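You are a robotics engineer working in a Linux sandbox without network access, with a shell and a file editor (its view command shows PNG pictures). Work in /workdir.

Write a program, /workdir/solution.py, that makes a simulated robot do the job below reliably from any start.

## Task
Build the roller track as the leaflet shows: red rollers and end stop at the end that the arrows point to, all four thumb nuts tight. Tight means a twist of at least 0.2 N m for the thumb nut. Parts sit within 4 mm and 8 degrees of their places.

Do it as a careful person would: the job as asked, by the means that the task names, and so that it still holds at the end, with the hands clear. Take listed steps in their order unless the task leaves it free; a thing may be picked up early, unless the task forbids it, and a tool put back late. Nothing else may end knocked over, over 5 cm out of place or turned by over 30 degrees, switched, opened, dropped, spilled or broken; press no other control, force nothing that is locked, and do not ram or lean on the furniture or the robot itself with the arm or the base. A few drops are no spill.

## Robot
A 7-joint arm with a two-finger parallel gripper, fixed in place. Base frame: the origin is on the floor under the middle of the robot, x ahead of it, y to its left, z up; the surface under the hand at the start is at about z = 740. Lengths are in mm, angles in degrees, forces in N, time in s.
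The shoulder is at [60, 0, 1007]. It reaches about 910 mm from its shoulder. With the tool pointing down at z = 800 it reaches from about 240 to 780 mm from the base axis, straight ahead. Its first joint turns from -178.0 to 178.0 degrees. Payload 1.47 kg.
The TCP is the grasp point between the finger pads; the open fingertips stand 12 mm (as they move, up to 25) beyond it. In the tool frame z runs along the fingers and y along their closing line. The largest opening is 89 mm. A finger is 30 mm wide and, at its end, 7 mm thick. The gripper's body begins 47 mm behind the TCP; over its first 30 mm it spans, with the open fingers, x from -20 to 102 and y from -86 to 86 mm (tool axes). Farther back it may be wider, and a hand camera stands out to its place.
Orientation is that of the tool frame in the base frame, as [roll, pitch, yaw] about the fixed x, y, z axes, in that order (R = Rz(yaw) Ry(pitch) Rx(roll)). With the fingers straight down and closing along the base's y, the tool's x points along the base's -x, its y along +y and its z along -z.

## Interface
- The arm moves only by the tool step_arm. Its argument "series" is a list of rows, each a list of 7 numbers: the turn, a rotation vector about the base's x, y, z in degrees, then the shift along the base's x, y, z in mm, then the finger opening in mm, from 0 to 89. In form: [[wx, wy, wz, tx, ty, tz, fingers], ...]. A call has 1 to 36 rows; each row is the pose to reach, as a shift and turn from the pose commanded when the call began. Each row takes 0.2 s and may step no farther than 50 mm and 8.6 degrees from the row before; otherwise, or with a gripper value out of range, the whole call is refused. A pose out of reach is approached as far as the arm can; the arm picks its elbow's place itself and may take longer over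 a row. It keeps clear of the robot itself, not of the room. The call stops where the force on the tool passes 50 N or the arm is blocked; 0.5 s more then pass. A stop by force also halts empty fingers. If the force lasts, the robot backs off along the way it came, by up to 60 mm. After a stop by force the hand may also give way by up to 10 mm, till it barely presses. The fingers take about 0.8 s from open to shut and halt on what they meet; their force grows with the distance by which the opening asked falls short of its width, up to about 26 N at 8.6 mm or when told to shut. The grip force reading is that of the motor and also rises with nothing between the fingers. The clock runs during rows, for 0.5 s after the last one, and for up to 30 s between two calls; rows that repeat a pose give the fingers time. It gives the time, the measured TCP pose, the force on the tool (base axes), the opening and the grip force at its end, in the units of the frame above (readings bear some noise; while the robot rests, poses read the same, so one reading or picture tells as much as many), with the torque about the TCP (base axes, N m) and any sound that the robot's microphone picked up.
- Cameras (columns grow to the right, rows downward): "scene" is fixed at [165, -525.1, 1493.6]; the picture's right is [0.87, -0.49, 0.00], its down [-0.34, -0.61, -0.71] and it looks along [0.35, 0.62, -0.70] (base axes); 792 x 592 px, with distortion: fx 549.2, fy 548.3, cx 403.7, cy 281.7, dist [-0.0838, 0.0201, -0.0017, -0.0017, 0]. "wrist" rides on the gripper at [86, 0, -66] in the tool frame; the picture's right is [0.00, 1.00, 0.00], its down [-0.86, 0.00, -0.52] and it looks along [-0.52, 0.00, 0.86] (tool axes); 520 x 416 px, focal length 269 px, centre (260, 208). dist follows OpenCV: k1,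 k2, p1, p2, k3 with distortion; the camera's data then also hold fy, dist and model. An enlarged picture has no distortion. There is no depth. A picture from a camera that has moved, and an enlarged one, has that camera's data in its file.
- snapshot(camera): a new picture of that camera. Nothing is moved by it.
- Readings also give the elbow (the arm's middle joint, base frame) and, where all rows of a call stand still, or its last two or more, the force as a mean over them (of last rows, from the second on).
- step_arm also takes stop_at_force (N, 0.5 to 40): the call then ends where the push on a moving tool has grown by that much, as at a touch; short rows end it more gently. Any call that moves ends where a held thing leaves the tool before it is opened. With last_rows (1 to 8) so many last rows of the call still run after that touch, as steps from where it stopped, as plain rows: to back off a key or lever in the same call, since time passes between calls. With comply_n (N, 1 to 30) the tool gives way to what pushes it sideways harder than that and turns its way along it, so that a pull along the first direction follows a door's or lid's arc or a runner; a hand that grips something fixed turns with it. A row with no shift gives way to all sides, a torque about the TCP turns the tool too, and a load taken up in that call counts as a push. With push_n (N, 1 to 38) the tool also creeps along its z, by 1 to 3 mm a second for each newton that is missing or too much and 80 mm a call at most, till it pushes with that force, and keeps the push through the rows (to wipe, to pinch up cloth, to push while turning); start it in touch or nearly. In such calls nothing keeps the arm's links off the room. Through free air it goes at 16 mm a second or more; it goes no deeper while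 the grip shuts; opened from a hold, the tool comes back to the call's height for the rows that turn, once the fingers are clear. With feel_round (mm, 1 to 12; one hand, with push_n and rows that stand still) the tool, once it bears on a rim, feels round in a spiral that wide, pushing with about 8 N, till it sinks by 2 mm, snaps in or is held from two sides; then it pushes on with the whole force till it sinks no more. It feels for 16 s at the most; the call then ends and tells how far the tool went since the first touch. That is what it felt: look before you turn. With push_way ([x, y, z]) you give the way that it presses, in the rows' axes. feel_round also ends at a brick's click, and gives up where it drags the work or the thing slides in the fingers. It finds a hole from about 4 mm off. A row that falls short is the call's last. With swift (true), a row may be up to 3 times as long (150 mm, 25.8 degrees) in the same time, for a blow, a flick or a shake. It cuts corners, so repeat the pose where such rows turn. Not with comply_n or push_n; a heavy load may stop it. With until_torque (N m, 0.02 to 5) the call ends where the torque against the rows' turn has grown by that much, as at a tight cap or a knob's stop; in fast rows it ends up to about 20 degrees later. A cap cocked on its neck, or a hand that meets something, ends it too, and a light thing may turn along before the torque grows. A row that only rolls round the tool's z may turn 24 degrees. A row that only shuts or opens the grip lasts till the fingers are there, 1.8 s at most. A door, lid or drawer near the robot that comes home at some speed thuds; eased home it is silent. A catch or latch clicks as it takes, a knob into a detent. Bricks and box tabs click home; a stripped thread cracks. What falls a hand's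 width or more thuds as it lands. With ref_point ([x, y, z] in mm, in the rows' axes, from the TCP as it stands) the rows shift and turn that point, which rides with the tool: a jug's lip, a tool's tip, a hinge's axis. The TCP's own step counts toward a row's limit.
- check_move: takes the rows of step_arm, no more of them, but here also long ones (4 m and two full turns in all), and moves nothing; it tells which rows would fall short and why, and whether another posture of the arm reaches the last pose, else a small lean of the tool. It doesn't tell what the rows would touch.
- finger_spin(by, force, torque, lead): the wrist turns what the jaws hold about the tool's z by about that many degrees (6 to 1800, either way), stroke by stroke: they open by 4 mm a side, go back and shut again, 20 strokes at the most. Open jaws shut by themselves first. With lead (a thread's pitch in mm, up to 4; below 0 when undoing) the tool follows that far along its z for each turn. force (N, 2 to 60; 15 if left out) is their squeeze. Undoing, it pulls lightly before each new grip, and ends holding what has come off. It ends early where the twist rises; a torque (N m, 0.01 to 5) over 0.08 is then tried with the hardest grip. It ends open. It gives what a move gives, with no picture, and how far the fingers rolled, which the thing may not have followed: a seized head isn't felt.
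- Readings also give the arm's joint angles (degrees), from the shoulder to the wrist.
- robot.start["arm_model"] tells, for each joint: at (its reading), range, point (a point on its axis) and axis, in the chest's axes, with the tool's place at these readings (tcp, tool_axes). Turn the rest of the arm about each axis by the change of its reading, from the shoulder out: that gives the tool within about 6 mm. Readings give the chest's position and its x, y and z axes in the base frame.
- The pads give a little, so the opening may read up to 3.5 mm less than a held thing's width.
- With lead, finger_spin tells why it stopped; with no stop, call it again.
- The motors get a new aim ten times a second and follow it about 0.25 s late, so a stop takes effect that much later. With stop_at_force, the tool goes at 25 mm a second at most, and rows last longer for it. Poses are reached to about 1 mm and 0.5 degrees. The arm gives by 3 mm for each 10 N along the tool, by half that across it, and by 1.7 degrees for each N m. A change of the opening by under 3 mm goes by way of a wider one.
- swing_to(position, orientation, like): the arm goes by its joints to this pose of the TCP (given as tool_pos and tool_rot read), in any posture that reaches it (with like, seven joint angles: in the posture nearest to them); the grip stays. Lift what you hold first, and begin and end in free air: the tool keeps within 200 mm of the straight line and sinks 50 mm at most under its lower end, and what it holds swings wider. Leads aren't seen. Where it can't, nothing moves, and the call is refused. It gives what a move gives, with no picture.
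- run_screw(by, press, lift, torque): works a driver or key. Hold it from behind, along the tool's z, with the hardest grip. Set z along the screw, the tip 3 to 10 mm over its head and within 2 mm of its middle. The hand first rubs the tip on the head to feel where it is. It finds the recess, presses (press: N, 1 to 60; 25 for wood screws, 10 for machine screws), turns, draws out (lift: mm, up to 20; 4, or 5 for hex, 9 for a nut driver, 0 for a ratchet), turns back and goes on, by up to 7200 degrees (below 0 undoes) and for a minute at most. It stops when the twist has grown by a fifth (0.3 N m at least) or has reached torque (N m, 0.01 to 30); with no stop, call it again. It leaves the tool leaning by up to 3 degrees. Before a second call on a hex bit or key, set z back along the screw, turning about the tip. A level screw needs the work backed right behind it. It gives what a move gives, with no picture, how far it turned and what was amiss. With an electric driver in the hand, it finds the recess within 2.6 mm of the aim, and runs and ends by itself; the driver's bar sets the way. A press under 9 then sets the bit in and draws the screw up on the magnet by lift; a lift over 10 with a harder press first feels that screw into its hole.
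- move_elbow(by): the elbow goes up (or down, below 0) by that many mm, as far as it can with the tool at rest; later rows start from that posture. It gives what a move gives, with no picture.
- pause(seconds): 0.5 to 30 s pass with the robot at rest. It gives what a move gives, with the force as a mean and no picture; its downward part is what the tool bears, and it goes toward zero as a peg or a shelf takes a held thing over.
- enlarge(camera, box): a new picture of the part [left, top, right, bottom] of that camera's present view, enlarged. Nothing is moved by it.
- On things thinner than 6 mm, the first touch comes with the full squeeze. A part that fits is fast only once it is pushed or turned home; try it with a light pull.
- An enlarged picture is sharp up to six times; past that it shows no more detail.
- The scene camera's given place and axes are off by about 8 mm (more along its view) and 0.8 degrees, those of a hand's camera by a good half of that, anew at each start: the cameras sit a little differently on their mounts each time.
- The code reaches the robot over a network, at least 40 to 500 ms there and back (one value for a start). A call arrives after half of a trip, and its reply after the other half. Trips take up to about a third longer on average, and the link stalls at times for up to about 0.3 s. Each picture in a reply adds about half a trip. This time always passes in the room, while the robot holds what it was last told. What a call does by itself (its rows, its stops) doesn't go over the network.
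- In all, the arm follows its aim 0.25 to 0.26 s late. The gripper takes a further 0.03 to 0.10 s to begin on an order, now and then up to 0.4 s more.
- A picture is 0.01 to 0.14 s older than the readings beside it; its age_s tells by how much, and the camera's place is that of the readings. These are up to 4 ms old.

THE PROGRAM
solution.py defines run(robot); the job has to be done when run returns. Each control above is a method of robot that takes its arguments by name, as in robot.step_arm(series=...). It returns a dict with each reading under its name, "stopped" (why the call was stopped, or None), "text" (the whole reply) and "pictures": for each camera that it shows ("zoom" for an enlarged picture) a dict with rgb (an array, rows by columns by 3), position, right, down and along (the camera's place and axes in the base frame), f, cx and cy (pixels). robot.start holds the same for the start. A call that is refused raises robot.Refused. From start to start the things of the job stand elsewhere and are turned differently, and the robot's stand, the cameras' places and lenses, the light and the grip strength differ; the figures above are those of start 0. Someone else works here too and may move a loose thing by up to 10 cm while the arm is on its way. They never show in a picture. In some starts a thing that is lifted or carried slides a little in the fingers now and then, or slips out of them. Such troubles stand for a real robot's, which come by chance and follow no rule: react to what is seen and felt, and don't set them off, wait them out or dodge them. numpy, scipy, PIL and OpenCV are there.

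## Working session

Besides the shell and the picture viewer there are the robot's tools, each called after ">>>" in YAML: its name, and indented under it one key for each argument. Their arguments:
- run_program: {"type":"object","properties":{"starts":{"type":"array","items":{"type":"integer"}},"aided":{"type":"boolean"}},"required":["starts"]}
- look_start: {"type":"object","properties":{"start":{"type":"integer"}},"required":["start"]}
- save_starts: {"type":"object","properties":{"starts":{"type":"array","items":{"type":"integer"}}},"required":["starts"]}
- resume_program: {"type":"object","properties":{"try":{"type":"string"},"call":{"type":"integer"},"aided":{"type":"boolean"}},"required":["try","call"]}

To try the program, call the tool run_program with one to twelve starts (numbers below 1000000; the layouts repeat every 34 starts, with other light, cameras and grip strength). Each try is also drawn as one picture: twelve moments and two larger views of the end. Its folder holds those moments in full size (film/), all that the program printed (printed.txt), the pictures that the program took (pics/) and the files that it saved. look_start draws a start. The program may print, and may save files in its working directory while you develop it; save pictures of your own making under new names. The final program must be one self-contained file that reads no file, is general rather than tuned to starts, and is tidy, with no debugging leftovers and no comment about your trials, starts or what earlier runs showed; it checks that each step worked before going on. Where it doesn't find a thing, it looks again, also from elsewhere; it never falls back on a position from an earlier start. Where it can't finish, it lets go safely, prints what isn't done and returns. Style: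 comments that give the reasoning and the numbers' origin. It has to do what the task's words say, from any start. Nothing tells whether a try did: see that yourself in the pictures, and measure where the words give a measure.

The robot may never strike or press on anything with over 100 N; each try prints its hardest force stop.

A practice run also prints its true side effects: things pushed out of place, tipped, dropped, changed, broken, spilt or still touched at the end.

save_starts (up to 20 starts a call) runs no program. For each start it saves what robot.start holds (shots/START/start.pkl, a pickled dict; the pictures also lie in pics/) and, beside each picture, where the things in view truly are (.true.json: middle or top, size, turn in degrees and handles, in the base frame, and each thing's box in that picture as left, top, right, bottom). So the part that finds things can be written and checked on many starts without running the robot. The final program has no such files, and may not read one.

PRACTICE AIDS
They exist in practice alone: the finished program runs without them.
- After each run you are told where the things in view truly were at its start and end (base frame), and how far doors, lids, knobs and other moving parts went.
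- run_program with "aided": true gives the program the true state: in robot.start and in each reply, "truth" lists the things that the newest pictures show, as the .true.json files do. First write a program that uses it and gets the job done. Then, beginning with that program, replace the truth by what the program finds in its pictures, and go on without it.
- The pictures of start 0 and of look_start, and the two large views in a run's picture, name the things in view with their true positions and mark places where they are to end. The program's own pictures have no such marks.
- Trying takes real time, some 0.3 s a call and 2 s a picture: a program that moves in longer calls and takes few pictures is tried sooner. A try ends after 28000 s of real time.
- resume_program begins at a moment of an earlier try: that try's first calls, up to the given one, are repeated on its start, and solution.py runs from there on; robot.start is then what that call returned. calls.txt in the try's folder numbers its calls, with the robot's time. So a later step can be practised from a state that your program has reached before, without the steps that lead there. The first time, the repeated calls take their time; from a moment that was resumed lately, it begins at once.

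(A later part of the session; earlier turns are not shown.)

```bash
cd /workdir && cat src/p4_arm.py src/p5_bench.py
```

```text
class Trouble(Exception):
    """A step went wrong in a way that a fresh look and another go may mend."""


class Arm:
    def __init__(self, robot):
        self.robot, self.reading = robot, robot.start
        self.kinematics = Kinematics(robot.start)
        self.opening = 89
        # Rows count from the commanded pose. The arm lands about 0.5 mm beside it, anew with each
        # move, so goals are measured from the aim: making up for the last miss would add a second.
        self.aim = self.pose

    @property
    def pose(self):
        pose = frame(self.reading["tool_pos"])
        pose[:3, :3] = Rotation.from_euler("xyz", self.reading["tool_rot"], degrees=True).as_matrix()
        return pose

    @property
    def width(self):
        return self.reading["grip_width"]

    def rows(self, rows, openings=None, **options):
        """Runs rows of (turn, shift); tells whether they ran to their end."""
        openings = openings or [self.opening] * len(rows)
        self.reading = self.robot.step_arm(series=np.c_[rows, openings].astype(float).tolist(), **options)
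        self.opening = openings[-1]
        goal = frame(turn=rows[-1][:3]) @ self.aim
        goal[:3, 3] = self.aim[:3, 3] + rows[-1][3:]
        return self.arrived(goal)

    def arrived(self, goal):
        done = not self.reading["stopped"] and "out of reach" not in self.reading["text"]
        self.aim = goal if done else self.pose
        return done

    def move(self, goal, step=40.0, **options):
        """A straight move, in rows of at most this many mm."""
        turn, shift = turn_of(goal @ inv(self.aim)), goal[:3, 3] - self.aim[:3, 3]
        count = int(np.clip(np.ceil(max(np.linalg.norm(shift) / step, np.linalg.norm(turn) / 8)), 1, 36))
        return self.rows([np.r_[turn, shift] * (i + 1) / count for i in range(count)], **options)

    def roll(self, by, step=23.5, **options):
        """Turns the tool about its own axis, clockwise as seen from above."""
        count = int(np.ceil(abs(by) / step))
        return self.rows([np.r_[self.aim[:3, 2] * by * (i + 1) / count, 0, 0, 0] for i in range(count)], **options)

    def feel_in(self):
        """Feels round for a hole and pushes down into it."""
        self.rows([np.zeros(6)] * 4, push_n=12, feel_round=3, push_way=[0, 0, -1])

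    def regrip(self, by, sink, opening):
        """Opens, rolls the tool back and shuts again, all in one call."""
        count = int(np.ceil(abs(by) / 23.5))
        shares = [0, *np.arange(1, count + 1) / max(count, 1), 1]
        return self.rows([np.r_[self.aim[:3, 2] * by, 0, 0, -sink] * share for share in shares], [opening] * (count + 1) + [0])

    def twist(self, pose):
        """How far the wrist is rolled, clockwise, from the middle of its range."""
        x, y = pose[:2, 3] - self.kinematics.shoulder[:2]
        return (np.degrees(np.arctan2(y, x)) - yaw_of(pose) + 180) % 360 - 180

    def swing(self, start, joints, goal):
        """Goes from one posture to another with the joints turning evenly."""
        angles = Rotation.from_matrix(goal[:3, :3]).as_euler("xyz", degrees=True)
        try:
            self.reading = self.robot.swing_to(position=goal[:3, 3].tolist(), orientation=angles.tolist(), like=joints.tolist())
        except self.robot.Refused:
            # The robot plans no swing to some leaning poses; the same way can be gone in straight bits.
            return all(self.move(pose) for pose in self.kinematics.way(start, joints, 15)[1:-1] + [goal])
        # The arm follows its aim 0.25 s late, and a picture may be 0.14 s old.
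        time.sleep(0.4)
        return self.arrived(goal)

    def fingers(self, opening):
        if opening != self.opening:
            self.opening = opening
            self.rows([np.zeros(6)])

    def within_reach(self, pose, most=200):
        """The pose, drawn toward the shoulder as far as the arm needs, and its joint angles."""
        for pull in range(0, most + 1, 10):
            joints = self.kinematics.posture(self.drawn_in(pose, pull))
            if joints is not None:
                return self.drawn_in(pose, pull), joints
        return None, None

    def drawn_in(self, pose, by):
        way = self.kinematics.shoulder[:2] - pose[:2, 3]
        return flat(*way * by / np.linalg.norm(way), 0) @ pose
TABLE = 740.0
COUNTS = {RAIL: 2, BAR: 2, BRAKE: 2, PLAIN: 6, STOP: 1, BRIDGE: 1, SENSOR: 1, NUT: 4}
# A part can't leave its seat once one of these is mounted.
HELD_BY = {RAIL: {PLAIN, BRAKE}, PLAIN: {BAR}, BRAKE: {BAR}, BAR: {NUT}, NUT: {NUT}}
RACK_HEIGHT = 19.0
VANTAGES = ((520, 0), (640, 0), (480, 70))  # x and yaw of a row of pictures from above
STAND = 260.0  # the robot's own stand lies within this of its axis
CELL = 5
CELLS = grid(np.arange(250, 850, CELL), np.arange(-600, 700, CELL), [TABLE]).reshape(120, 260, 3)


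def convincing(shape, edges, colour):
    """Round, shiny rollers show few of their edges but all of their colour."""
    return edges > 0.24 and colour > 0.8 if shape in ROLLERS else edges > 0.48 and colour > 0.4


class Part:
    def __init__(self, shape, pose, seat=None):
        self.shape, self.pose, self.seat = shape, pose, seat


class Bench:
    """What is known of the table: the track so far, the loose parts, and what stands around them."""

    def __init__(self, robot):
        self.robot, self.arm, self.eyes = robot, Arm(robot), Eyes()
        self.base = None
        self.fixtures, self.loose = [], []
        self.mounted = []  # poses in the base's frame
        self.held = None  # pose in the tool's frame
        self.bare = np.zeros(CELLS.shape[:2], bool)  # cells in which the table top has been seen
        self.failed = []  # tool poses at which the fingers got no hold
        self.tried = collections.Counter()  # how often each kind of pinch has been used
        self.laid = collections.defaultdict(list)  # where each kind of part has been set down

    def track(self):
        return [(BASE, np.eye(4))] + [(part.shape, part.pose) for part in self.mounted]

    def placed(self, base):
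        return [(shape, base @ place) for shape, place in self.track()]

    def things(self, but=None):
        track = [] if self.base is None else self.placed(self.base)
        return track + [(part.shape, part.pose) for part in self.loose if part is not but]

    def missing(self, shape):
        return COUNTS[shape] - sum(part.shape is shape for part in self.loose + self.mounted)

    def room(self, tool, opening, held=None, but=None, enough=15.0, ground=True):
        """Least distance of the hand, and of what it holds, from all things; the ground is table and plate."""
        bodies = [(hand(opening), tool)] + ([(held.shape, tool @ held.pose)] if held else [])
        least = min([enough] + [apply(pose, shape.hull)[:, 2].min() - TABLE for shape, pose in bodies if ground])
        for body, (shape, pose) in itertools.product(bodies, self.things(but) + self.fixtures):
            least = clearance(*body, STUDS if shape is BASE and not ground else shape, pose, least)
        return least

    def spurned(self, tool):
        return any(distance < 8 and angle < 12 for distance, angle in (gap(tool, old) for old in self.failed))

    def look(self, at=None, zoom=2.0):
        """A picture of the hand camera; with a point given, an enlarged one about that point."""
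        view = View(self.robot.snapshot(camera="wrist")["pictures"]["wrist"], self.arm.width, self.eyes)
        if at is None:
            return [view]
        half = view.size / zoom / 2
        centre = np.clip(view.project(at), half, view.size - half)
        picture = self.robot.enlarge(camera="wrist", box=np.r_[centre - half, centre + half].tolist())["pictures"]["zoom"]
        return [view, View(picture, self.arm.width, self.eyes)]

    def lowest(self, tool):
        points = apply(tool, hand(self.arm.opening).hull)
        if self.held:
            points = np.vstack([points, apply(tool @ self.held.pose, self.held.shape.hull)])
        return points[:, 2].min()

    def above(self, tool, level):
        """The pose raised until all that the arm carries is so high over the table, and within reach."""
        return self.arm.within_reach(raised(tool, max(0, TABLE + level - self.lowest(tool))))

    def swing_room(self, a, b):
        return min(self.room(pose, self.arm.opening, self.held) for pose in self.arm.kinematics.way(a, b, 4))

    def travel(self, goal):
        """Brings the hand over the goal by the lowest clear way."""
        arm, here = self.arm, self.arm.aim
        # A swing turns the joints evenly. Where a long part would sweep the leaflet, it goes by way
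        # of a pose nearer the robot.
        for level, detour in itertools.product((80, 100, 125, 150, 200, 280), (0, 70, 140)):
            stops = [self.above(here, level), self.above(goal, level)]
            if self.lowest(here) > TABLE + level - 3:
                stops[0] = here, np.array(arm.reading["joint angles"])
            if any(pose is None for pose, _ in stops):
                continue
            if detour:
                middle = arm.kinematics.forward((stops[0][1] + stops[1][1]) / 2)[0]
                stops.insert(1, self.above(arm.drawn_in(middle, detour), level))
            if stops[1][0] is not None and all(self.swing_room(a[1], b[1]) >= 12 for a, b in zip(stops, stops[1:])):
                break
        else:
            raise Trouble("no clear way")
        log("travel", level, detour, stops[-1][0][:3, 3], yaw_of(stops[-1][0]))  #dbg
        self.rise(stops[0][0])
        for (_, start), (pose, joints) in zip(stops, stops[1:]):
            if not arm.swing(start, joints, pose):
                raise Trouble("stopped on the way")

    def rise(self, goal):
        if gap(goal, self.arm.pose)[0] > 3 and not self.arm.move(goal, 25):
            raise Trouble("stopped on the way up")

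    def view_from(self, point, yaw, distance, slant):
        """Takes the camera to look at a point, if the arm can get it there."""
        pose, _ = self.arm.within_reach(aimed(point, yaw, distance, slant), 120)
        if pose is None or self.room(pose, self.arm.opening, enough=30) < 30:
            return False
        self.travel(pose)
        return True

    def overview(self, x, yaw):
        self.arm.fingers(89)
        sides = (330, 0, -330) if self.arm.pose[1, 3] > 0 else (-330, 0, 330)
        views = [self.look()[0] for y in sides if self.view_from((x, y, TABLE), yaw, 490, 0)]
        if self.eyes.table_colour is None:
            self.eyes.learn_table_colour(views, TABLE)
        for view in views:
            self.bare |= view.sample(view.coloured("table"), view.project(CELLS), cv2.INTER_NEAREST) > 0
        return views

    def over_table(self, points, margin=10):
        """Which points lie over the table top, whose outline is that of the bare cells seen."""
        patches, _ = ndimage.label(ndimage.binary_opening(self.bare, iterations=2))
        top = np.isin(patches, patches[self.bare & (np.linalg.norm(CELLS - self.base[:3, 3], axis=2) < 250)]) & (patches > 0)
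        sides = ConvexHull(CELLS[top][:, :2]).equations
        inside = np.ones(len(points), bool)
        for *normal, offset in sides:
            inside &= points[:, :2] @ normal + offset < margin
        return inside

    def settle(self, views, shape, pose, others=(), slack=1.0):
        """Fits a part that lies near this pose, at this height and the same way up."""
        long = shape.high[0] > 100
        turn = 0 if shape in ROUND else 2.5 if long else 6
        spans = np.array([(40 if shape is RAIL else 15) if long else 9, 7 + 6 * (shape.high[1] > 50), turn])
        pose = slid(views, shape, pose, spans * slack, others)
        level = flat(*pose[:3, 3], yaw_of(pose))
        group = [(shape, inv(level) @ pose)]
        return refine(views, group, level, (5, 5, 0.5, 0, 0, turn), others) @ group[0][1]

    def find_track(self, views):
        """Finds the base in pictures from above; what is known already stands unless they tell otherwise."""
        known = [] if self.base is None else [self.base]
        fits = []
        for pose in known + blobs(views, BASE, flat(0, 0, TABLE), (560, 0), 500, 3):
            if known and gap(pose, self.base)[1] > 90:
                pose = pose @ flat(0, 0, 0, 180)
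            pose = search(views, self.track(), pose, (15, 13, 0, 0, 0, 3), step=2)
            pose = refine(views, self.track(), pose, (5, 5, 0.5, 0, 0, 2.5))
            # The base fits with a score of 0.4 to 0.6, anything else with under 0.2.
            score = edge_score(views, self.track(), pose)
            if np.linalg.norm(pose[:2, 3]) > STAND and score > 0.28:
                fits.append((score, pose))
        log("track", [(round(score, 2), pose[:2, 3].round().tolist()) for score, pose in fits])  #dbg
        if fits:
            pose = max(fits, key=lambda fit: fit[0])[1]
            if not known or gap(pose, self.base)[0] > 3 or gap(pose, self.base)[1] > 1:
                self.base = pose
        return bool(fits)

    def first_look(self):
        """Finds the leaflet and the base, sets the camera right by the base, and finds the parts."""
        views = []
        for vantage in VANTAGES:
            views += self.overview(*vantage)
            for pose in blobs(views, LEAFLET, flat(0, 0, TABLE), (700, 0), 420, 1):
                pose = self.settle(views, LEAFLET, pose)
                self.fixtures = [(LEAFLET, pose), (SPOOLS, pose)]
            if self.find_track(views) and self.fixtures:
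                break
        if self.base is None:
            raise Trouble("the base is not to be seen")
        middle, close = self.base[:3, 3] + (0, 0, 20), []
        for yaw, distance, slant in ((-90, 330, 5), (-110, 220, 35), (0, 260, -5), (110, 220, 35), (90, 330, 5)):
            if self.view_from(middle, yaw, distance, slant):
                close += self.look(middle)
        if len(close) < 4:
            raise Trouble("the base can't be looked at from near by")
        for _ in range(2):
            self.base = along_arrows(close, self.eyes.calibrate(close, self.base))
        self.eyes.calibrated = True
        log("base", self.base[:3, 3], yaw_of(self.base), judge(close, BASE, self.base), len(close), self.eyes.mount_error[:3, 3], turn_of(self.eyes.mount_error))  #dbg
        self.take_stock(views)

    def take_stock(self, views):
        """Finds the parts as they are laid out; where two claim one spot, the better fit has it."""
        found, track = [], self.things()
        for shape, count in COUNTS.items():
            for pose in blobs(views, shape, flat(0, 0, TABLE + RACK_HEIGHT * (shape in ROLLERS)), self.base[:2, 3], 620, count + 5):
                pose = self.settle(views, shape, pose, track)
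                edges, colour, _ = judge(views, shape, pose, track)
                log("  cand", shape.name, pose[:3, 3], edges, colour, error(shape, pose))  #dbg
                # The kit lies round its base; like things farther off belong to other work.
                far = (np.linalg.norm(pose[:2, 3] - self.base[:2, 3]) / 800) ** 2
                if convincing(shape, edges, colour) and np.linalg.norm(pose[:2, 3]) > STAND:
                    found.append((edges + 0.3 * colour - far, Part(shape, pose)))
        for _, part in sorted(found, key=lambda entry: -entry[0]):
            if self.missing(part.shape) and all(clearance(part.shape, part.pose, *thing, 1) > -3 for thing in self.things()):
                self.loose.append(part)
        self.find_rack()
        log("stock", [(part.shape.name, error(part.shape, part.pose)[:2].round().tolist()) for part in self.loose])  #dbg

    def find_rack(self):
        """The rack lies along the row of the rollers."""
        row = np.float32([part.pose[:2, 3] for part in self.loose if part.shape in ROLLERS])
        if len(row) > 4:
            dx, dy, x, y = cv2.fitLine(row, cv2.DIST_L1, 0, 0.01, 0.001).ravel()
            along = (row - (x, y)) @ (dx, dy)
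            line = flat(x, y, TABLE, np.degrees(np.arctan2(dy, dx)))
            self.fixtures.append((RACK, line @ flat((along.min() + along.max()) / 2, 0, 0)))

    def confirm(self, views, part):
        """Whether these pictures leave a loose part where it was thought to be."""
        others = self.things(part)
        pose = self.settle(views, part.shape, part.pose, others, 0.3)
        edges, colour, seen = judge(views, part.shape, pose, others)
        log("  confirm", part.shape.name, edges, colour, seen, gap(pose, part.pose))  #dbg
        return seen < 0.5 or convincing(part.shape, edges, colour) and gap(pose, part.pose)[0] < 5

    def leads(self, views, shape, near):
        """Spots with a fair patch of the part's colour that no known thing accounts for; nearest first."""
        spots, things = [], self.things() + [(ARROWS, self.base)]
        size = np.sort(shape.high - shape.low)
        for view in views:
            patches = cv2.morphologyEx(np.uint8(view.unexplained(shape.colour, things) > 0), cv2.MORPH_OPEN, np.ones((3, 3)))
            _, _, stats, middles = cv2.connectedComponentsWithStats(patches)
            scale = view.f / (view.camera[2, 3] - TABLE)
            for area, middle in zip(stats[1:, 4] / scale ** 2 / (size[1] * size[2]), middles[1:]):
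                spot = view.on_level(middle, TABLE + 25)
                if 0.12 < area < 4 and all(fixture.distance(apply(inv(pose), [spot]))[0] > 0 for fixture, pose in self.fixtures):
                    spots.append((*spot, np.linalg.norm(spot[:2] - near[:2]) + 150 * abs(np.log(area))))
        spots = np.array(sorted(spots, key=lambda spot: spot[3])).reshape(-1, 4)[:, :3]
        return spots[self.over_table(spots)]

    def examine(self, shape, spot):
        """Looks at a spot from all round; returns the pose of the part there, if there is one."""
        distance, zoom = (210, 2.2) if shape in ROUND else (340, 1.3) if shape in (RAIL, BAR) else (270, 1.8)
        views = []
        for ways in (((0, 5), (-90, 5)), ((-120, 35), (-90, 35), (-60, 35)), ((0, 35), (0, 20)), ((120, 35), (90, 35), (60, 35))):
            # Near tall things the hand has to stay farther off, and the picture is enlarged more.
            for farther, (yaw, slant) in itertools.product((1, 1.25, 1.5), ways):
                if self.view_from(spot, yaw, distance * farther, slant):
                    views.append(self.look(spot, zoom * farther)[1])
                    break
        if len(views) < 2:
            return None
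        others = self.things()
        save_state(self, (shape, spot, len(views)))  #dbg
        lump = cloud(views, shape, spot, TABLE, others + [(ARROWS, self.base)], self.over_table)
        if len(lump) < 20:
            log("examine", shape.name, spot, "nothing")  #dbg
            return None
        pose = fit_anyhow(views, shape, lump, others, TABLE)
        edges, colour, _ = judge(views, shape, pose, others)
        log("examine", shape.name, spot, len(views), len(lump), edges, colour, pose[:3, 3], tilt_of(pose), error(shape, pose))  #dbg
        keep(views, [(shape, pose)], 4)  #dbg
        return self.bedded(shape, pose) if convincing(shape, edges, colour) else None

    def bedded(self, shape, pose):
        """The pose, set exactly on a face and on the table or the plate where the fit is near to that."""
        axis = np.abs(pose[2, :3]).argmax()
        up = pose[:3, axis] * np.sign(pose[2, axis])
        # A small part shows its tilt only to about 5 degrees, and a long one its slope to about 0.5.
        if up[2] < np.cos(np.radians(5)) or abs(pose[2, 0]) * shape.high[0] > 1.5:
            return pose
        pose = pose @ frame(turn=pose[:3, :3].T @ np.degrees(np.cross(up, (0, 0, 1))))
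        height = apply(pose, shape.hull)[:, 2].min() - self.base[2, 3]
        return next((raised(pose, level - height) for level in (0, PLATE_TOP) if abs(level - height) < 2), pose)

    def seek(self, views, shape, near, tried):
        """Adds the missing parts of a kind to the loose ones; spots already tried are passed over."""
        for _ in range(self.missing(shape) + 3):
            fresh = [spot for spot in self.leads(views, shape, near) if all(np.linalg.norm(spot - old) > 30 for old in tried)]
            log("leads", shape.name, [spot[:2].round().tolist() for spot in fresh[:6]])  #dbg
            if not fresh:
                return
            tried.append(fresh[0])
            pose = self.examine(shape, fresh[0])
            if pose is not None:
                self.loose.append(Part(shape, pose))
            if not self.missing(shape):
                return

    def survey(self, near, wanted):
        """Checks all that is known against new pictures and seeks what is missing, the wanted kinds hardest."""
        tried = {shape: [] for shape in COUNTS}
        for turn, vantage in enumerate(VANTAGES):
            views = self.overview(*vantage)
            if not turn:
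                self.find_track(views)
                self.loose = [part for part in self.loose if self.confirm(views, part)]
            for shape in filter(self.missing, wanted if turn else COUNTS):
                self.seek(views, shape, near, tried[shape])
            if not any(map(self.missing, wanted)):
                return

    def fit_track(self, views, others=()):
        """The base's pose in these pictures; the camera's own place is only known to 0.3 mm."""
        return refine(views, self.track(), self.base, (1, 1, 0.5, 0, 0, 0.4), others, reaches=(2, 1.5, 1, 0.7))

    def inspect(self):
        """Looks the track over from near by; parts that have left their seats count as missing."""
        views = []
        for x, yaw in ((-70, -90), (70, -90), (0, 60)):
            spot = apply(self.base, (x, 0, BAR_TOP))
            if self.view_from(spot, yaw, 270, 10):
                views += self.look(spot, 1.5)[1:]
        if len(views) < 2:
            raise Trouble("the track can't be looked at")
        loose = [(part.shape, part.pose) for part in self.loose]
        base = refine(views, self.track(), self.base, (2, 2, 0.3, 0, 0, 1), loose, reaches=(3, 2, 1.5, 1))
        log("inspect", edge_score(views, self.track(), base, loose), error(BASE, base))  #dbg
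        if edge_score(views, self.track(), base, loose) < 0.35:
            raise Trouble("the track is not where it was")
        self.base = base
        kinds = {part.shape for part in self.mounted}
        for part in [part for part in self.mounted if not kinds & HELD_BY.get(part.shape, set())]:
            self.mounted.remove(part)
            if self.sits(views, part.shape, part.seat):
                self.mounted.append(part)
        keep(views, self.things(), 4)  #dbg

    def sits(self, views, shape, seat):
        """The part as mounted if these pictures show it at its seat, else None."""
        freedom = (2, 2, 1, 0, 0.5, 1 * (shape not in ROUND))
        pose = refine(views, shape, self.base @ seat, freedom, self.things())
        edges, colour, _ = judge(views, shape, pose, self.things())
        log("seated", shape.name, edges, colour, (inv(self.base @ seat) @ pose)[:3, 3], turn_of(inv(self.base @ seat) @ pose), "err", error(shape, pose))  #dbg
        # The task allows 4 mm; a picture is good to about 1.
        return Part(shape, inv(self.base) @ pose, seat) if edges > 0.4 and gap(self.base @ seat, pose)[0] < 3 else None
```

```bash
cd /workdir && cat src/p6_right.py
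```

```text
# Where a part can be pinched when it lies any way up: a box in its frame, and the axis across it.
ROLLER_PINCHES = [((-25, -11, -1), (25, 11, 1), 1), ((-36, -6, 4), (36, 6, 10), 0)]
PINCHES = {
    RAIL: [((-12, -9, 0), (12, 9, 30), 1), ((-12, -9, 0), (12, 9, 30), 2)],
    BAR: [((-30, -9, 0), (30, 9, 16), 1), ((-30, -9, 0), (30, 9, 16), 2)],
    STOP: [((-28, -12, 3), (28, 12, 17), 1), ((-28, -10, 0), (28, 10, 20), 2)],
    BRIDGE: [((-30, -14, 40), (30, 14, 50), 1), ((-30, -14, 40), (30, 14, 50), 2),
             ((38, -14, 0), (56, 14, 40), 0), ((38, -14, 0), (56, 14, 40), 1)],
    NUT: [((-13, -1, 6), (13, 1, 16), 0), ((-8, -8, 0), (8, 8, 16), 2)],
    SENSOR: [((-12, -1, 10), (12, 1, 30), 0)],
    PLAIN: ROLLER_PINCHES,
    BRAKE: ROLLER_PINCHES,
}
# Height of the centre of mass, from the parts' volumes.
BALANCE = {RAIL: 14.3, BAR: 8.2, STOP: 10, BRIDGE: 31, NUT: 9.7, SENSOR: 17.5, PLAIN: 0, BRAKE: 0}
# Leaning farther than this, the finger links and the wrist come down on the table.
MOST_LEAN = 53
ROLLS = np.arange(-180, 180, 3)
UPWARD = np.c_[np.zeros(len(ROLLS)), np.sin(np.radians(ROLLS)), np.cos(np.radians(ROLLS))]
SIDEWAYS = np.cross(UPWARD, (1, 0, 0))

# A way to hold a part and set it down: the tool in the part's frame, the width between the pads,
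# and the part's roll about its x when it is let go.
Pinch = collections.namedtuple("Pinch", "cost grasp width roll")


def topples(shape):
    """For each roll at which a part may be let go, the roll at which it comes to rest."""
    heights = -((shape.hull - (0, 0, BALANCE[shape])) @ UPWARD.T).min(0)
    index = np.arange(len(ROLLS))
    step = np.argmin([np.roll(heights, 1), heights - 1e-6, np.roll(heights, -1)], 0) - 1
    downhill = (index + step) % len(index)
    for _ in ROLLS:
        index = downhill[index]
    return ROLLS[index]


def slanted_pinches():
    """Pinches that stand a rail up from its side.

    The rail tips at 32 degrees from upright, and a hand square to it can only bring it to 37. So
    the hand starts from a slant the other way: one pad on the edge of the rail's foot, the other's
    tip on its teeth, a few mm over the table. Friction holds that, at 22 to 26 degrees to the face.
    """
    kinds = ((15, 5.5, 27), (15, 3.5, 30), (18, 4.5, 24))  # slant, height of the tip, roll at release
    for (rank, (angle, height, roll)), up, yaw, offset in itertools.product(enumerate(kinds), (-1, 1), (0, 180), (0, -12, 12, -24, 24)):
        slant = frame(turn=(up * (90 + angle), 0, 0))
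        tip, edge = np.array([offset, up * (height - 9), 30]), np.array([offset, 9 * up, 0])
        width = up * (tip - edge) @ slant[:3, 1]
        grasp = frame(tip) @ slant @ frame((0, -up * width / 2, -fingertip(width)), (0, 0, yaw))
        yield Pinch(abs(offset) / 12 + rank / 3, grasp, round(width), up * roll)


@functools.lru_cache(maxsize=None)
def pinches(shape):
    """The cost is low where the part ends nearly upright, has little way to fall, and is held well."""
    rest = ROLLS if shape in ROLLERS else topples(shape)
    fall = np.abs((ROLLS - rest + 180) % 360 - 180)
    # The roll at release is taken to be uncertain by 4 degrees.
    outcome = ndimage.gaussian_filter1d(np.abs(rest) + fall / 2, 4 / 3, mode="wrap") * (shape not in ROLLERS)
    floor = (shape.hull @ UPWARD.T).min(0)
    ways = list(slanted_pinches()) if shape is RAIL else []
    for (low, high, axis), side, angle in itertools.product(PINCHES[shape], (-1, 1), range(0, 360, 10)):
        middle, width = np.add(low, high) / 2, high[axis] - low[axis]
        face = grid(*[[middle[i]] if i == axis else np.arange(low[i], high[i] + 1) for i in range(3)])
        across, other = side * np.eye(3)[axis], np.eye(3)[axis - 1]
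        jaws = frame(middle)
        jaws[:3, :3] = np.c_[np.cross(across, other), across, other]
        jaws = jaws @ frame(turn=(0, angle, 0))
        sideways, _, deep = apply(inv(jaws), face).T
        corners = np.vstack([grid(*zip(*block)) for block in hand(width + 3).blocks])
        lean = np.degrees(np.arccos((-UPWARD @ jaws[:3, 2]).clip(-1, 1)))
        # With one pad on top, drawing the hand back may roll a well-covered part on by 15 degrees.
        onward = 5 * np.sign(SIDEWAYS @ jaws[:3, 2]).astype(int) * (np.abs(UPWARD @ across) > 0.6)
        for bite, offset in itertools.product((5, 7, 9, 11, 14), range(-20, 21, 4)):
            tip = deep.min() + bite
            pressed = (np.abs(sideways - offset) < 14.5) & (deep <= tip)
            if pressed.sum() < 12:
                continue
            depth, spread = tip - deep[pressed].min(), np.sqrt(face[pressed].var(0).sum())
            grasp = jaws @ frame((offset, 0, tip - fingertip(width)))
            clear = (apply(grasp, corners) @ UPWARD.T).min(0) - floor
            ends = (np.arange(len(ROLLS)) + onward * (depth >= 8 and shape is not RAIL)) % len(ROLLS)
            costs = (outcome + outcome[ends]) / 14 + lean / 25 - clear.clip(max=3) / 3
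            costs[(clear < -1.5) | (lean > MOST_LEAN)] = np.inf
            if depth >= 4 and np.isfinite(costs.min()):
                lever = np.linalg.norm(face[pressed].mean(0) - (0, 0, BALANCE[shape]))
                hold = min(depth, 9) / 3 + min(spread, 5) / 2 - lever / 20
                ways.append(Pinch(costs.min() - hold, grasp, width, ROLLS[costs.argmin()]))
    return ways


def cells_under(points):
    index = ((points - CELLS[0, 0])[..., :2] / CELL).round().astype(int)
    return tuple(np.moveaxis(index.clip(0, np.array(CELLS.shape[:2]) - 1), -1, 0))


class Righting(Bench):
    """Plans how to take a part that lies awkwardly, and where to set it down, nearer to upright."""

    def reaches(self, tool, stretch):
        """Whether the arm gets there with its wrist, a ball of 60 mm about the sixth joint, in free air."""
        joints = self.arm.kinematics.posture(tool, stretch)
        if joints is None:
            return False
        wrist = self.arm.kinematics.forward(joints)[2][5:6]
        distances = [shape.distance(apply(inv(pose), wrist))[0] for shape, pose in self.things() + self.fixtures]
        return min(distances + [wrist[0, 2] - TABLE]) > 75

    def plan_pinch(self, part, least):
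        """Pinches that leave the fingers at least so much room, best first: (spin, pinch, opening)."""
        shape, options = part.shape, []
        axis = np.eye(3)[0 if shape in ROLLERS else 2]
        for angle in range(0, 360, 15) if shape in ROLLERS + ROUND else (0, 180):
            spin = frame(turn=axis * angle)
            up = (part.pose @ spin)[2, :3]
            for pinch in pinches(shape):
                lean = np.degrees(np.arccos(np.clip(-up @ pinch.grasp[:3, 2], -1, 1)))
                if lean < MOST_LEAN:
                    options.append((pinch.cost + lean / 25 + self.tried[shape, pinch.width, abs(pinch.roll)], spin, pinch))
        for cost, spin, pinch in sorted(options, key=lambda option: option[0]):
            tool = part.pose @ spin @ pinch.grasp
            shut = hand(pinch.width + 4)
            over_table = apply(tool, shut.hull)[:, 2].min() - self.base[2, 3]
            if over_table < 0.7 or clearance(shut, tool, BASE, self.base, 1) < 0.7 or self.spurned(tool):
                continue
            way_in = [tool @ frame((0, 0, -back)) for back in (0, 15, 30)]
            for opening in (pinch.width + 10, pinch.width + 6, pinch.width + 3):
                if (clearance(hand(opening), pinch.grasp, shape, np.eye(4), 2) > 0.9
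                        and all(self.room(pose, opening, but=part, enough=4, ground=False) > least for pose in way_in)):
                    if self.reaches(tool, 36) and self.reaches(raised(way_in[-1], 30), 36):
                        log("pinch", cost, pinch.width, opening, "roll", pinch.roll, "->", topples(shape)[ROLLS == pinch.roll], "lean", 180 - tilt_of(tool), pinch.grasp[:3, 3])  #dbg
                        yield spin, pinch, opening
                    break

    def landscape(self, but):
        """How high things stand in each cell, and which cells are well inside the table's edge."""
        heights, known = np.zeros(self.bare.shape), np.zeros(self.bare.shape, np.uint8)
        for shape, pose in self.things() + self.fixtures:
            for piece in shape.pieces:
                points = apply(pose, piece)
                outline = cv2.convexHull(np.int32(cells_under(points)[::-1]).T)
                patch = cv2.fillConvexPoly(np.zeros_like(known), outline, 1)
                known |= patch
                if pose is not but.pose:
                    heights = np.maximum(heights, patch * (points[:, 2].max() - TABLE))
        # Known things hide a strip of the table. Anything else that is not table counts as 60 mm high.
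        explained = ndimage.binary_closing(self.bare | ndimage.binary_dilation(known, iterations=4))
        table = self.over_table(CELLS.reshape(-1, 3), -15).reshape(self.bare.shape)
        heights[table & ~explained] = 60
        return heights, table

    def open_spot(self, part, pinch):
        """The tool's pose to set a part down in the open: on the table, or a long one on the base's plate."""
        shape, opening = part.shape, pinch.width + 3
        lying = frame(turn=(pinch.roll, 0, 0))
        lying = raised(lying, -apply(lying, shape.hull)[:, 2].min())
        body = np.unique((apply(lying, shape.hull) / 8).round() * (8, 8, 0), axis=0)
        palm = apply(lying @ pinch.grasp, hand(opening).hull)[::3]
        heights, table = self.landscape(part)
        tall, options = ndimage.maximum_filter(heights, 3), []
        for level in (0, PLATE_TOP) if shape in (RAIL, BAR) else (0,):
            spare = CELL * ndimage.distance_transform_edt(table & (heights < level + 2))
            even = ndimage.binary_erosion(table & (np.abs(heights - level) < 2), iterations=5)
            middles = CELLS[::2, ::2][even[::2, ::2]] + (0, 0, level)
            for yaw in yaw_of(self.base) + np.arange(0, 360, 15):
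                turn = flat(0, 0, 0, yaw)
                under = cells_under(middles[:, None] + apply(turn, body))
                margins = spare[under].min(1)
                fits = (margins >= 15) & ((heights[under] > level - 2).mean(1) > 0.8)
                spots, margins = middles[fits], margins[fits]
                clear = (tall[cells_under(spots[:, None] + apply(turn, palm))] < level + (palm[:, 2] - 6).clip(2)).all(1)
                reach = np.linalg.norm(spots[:, :2], axis=1)
                # Parts are easiest to take at about 520 mm from the robot's axis, with the fingers
                # pointing away from it; and they need room to topple or roll.
                outward = spots[:, :2] @ (turn @ lying @ pinch.grasp)[:2, 2] / reach
                costs = np.abs(reach - 520) / 80 - 2 * outward - margins.clip(max=60) / 12
                # Where a part has been laid before, it did not come right.
                for old in self.laid[shape]:
                    costs += 2 * (np.linalg.norm(spots - old[:3, 3], axis=1) < 60) * (old[:3, 0] @ turn[:3, 0] > 0.9)
                options += [(cost, flat(*spot, yaw)) for cost, spot in zip(costs[clear], spots[clear])]
        for _, place in sorted(options, key=lambda option: option[0])[:400]:
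            tool = place @ lying @ pinch.grasp
            if (self.reaches(tool, 45) and self.reaches(raised(tool, 90), 45)
                    and self.room(raised(tool, 8), opening, but=part, enough=6) >= 6):
                log("spot", place[:3, 3], yaw_of(place), "lean", 180 - tilt_of(tool), len(options))  #dbg
                self.laid[shape].append(place)
                return tool
        return None

    def plan_drag(self, part):
        """Where to press on a part's top, and the shift that takes it best clear of its neighbours."""
        points = apply(part.pose, part.shape.hull)
        middle = apply(part.pose, (part.shape.low + part.shape.high) / 2)
        central = np.linalg.norm((points - middle)[:, :2], axis=1) < 30
        if not central.any():
            return None
        heights, table = self.landscape(part)
        spare = CELL * ndimage.distance_transform_edt(table & (heights < points[:, 2].min() - TABLE + 4))
        options = []
        for yaw, by in itertools.product(range(0, 360, 30), (12, 24)):
            shift = by * flat(0, 0, 0, yaw)[:3, 0]
            margins = spare[cells_under(points + shift)]
            options.append((min(margins[central].min(), 25) + 10 * (margins > 0).mean() - by / 24, shift))
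        shift = max(options, key=lambda option: option[0])[1]
        for yaw in (0, 180, 90, 270):
            tool = flat(*middle[:2], points[central, 2].max() + fingertip(0), yaw_of(part.pose) + yaw) @ DOWN
            if all(self.reaches(pose, 36) and self.room(pose, 0, but=part, enough=2) > 1 for pose in (tool, frame(shift) @ tool)):
                return tool, shift
        return None
```

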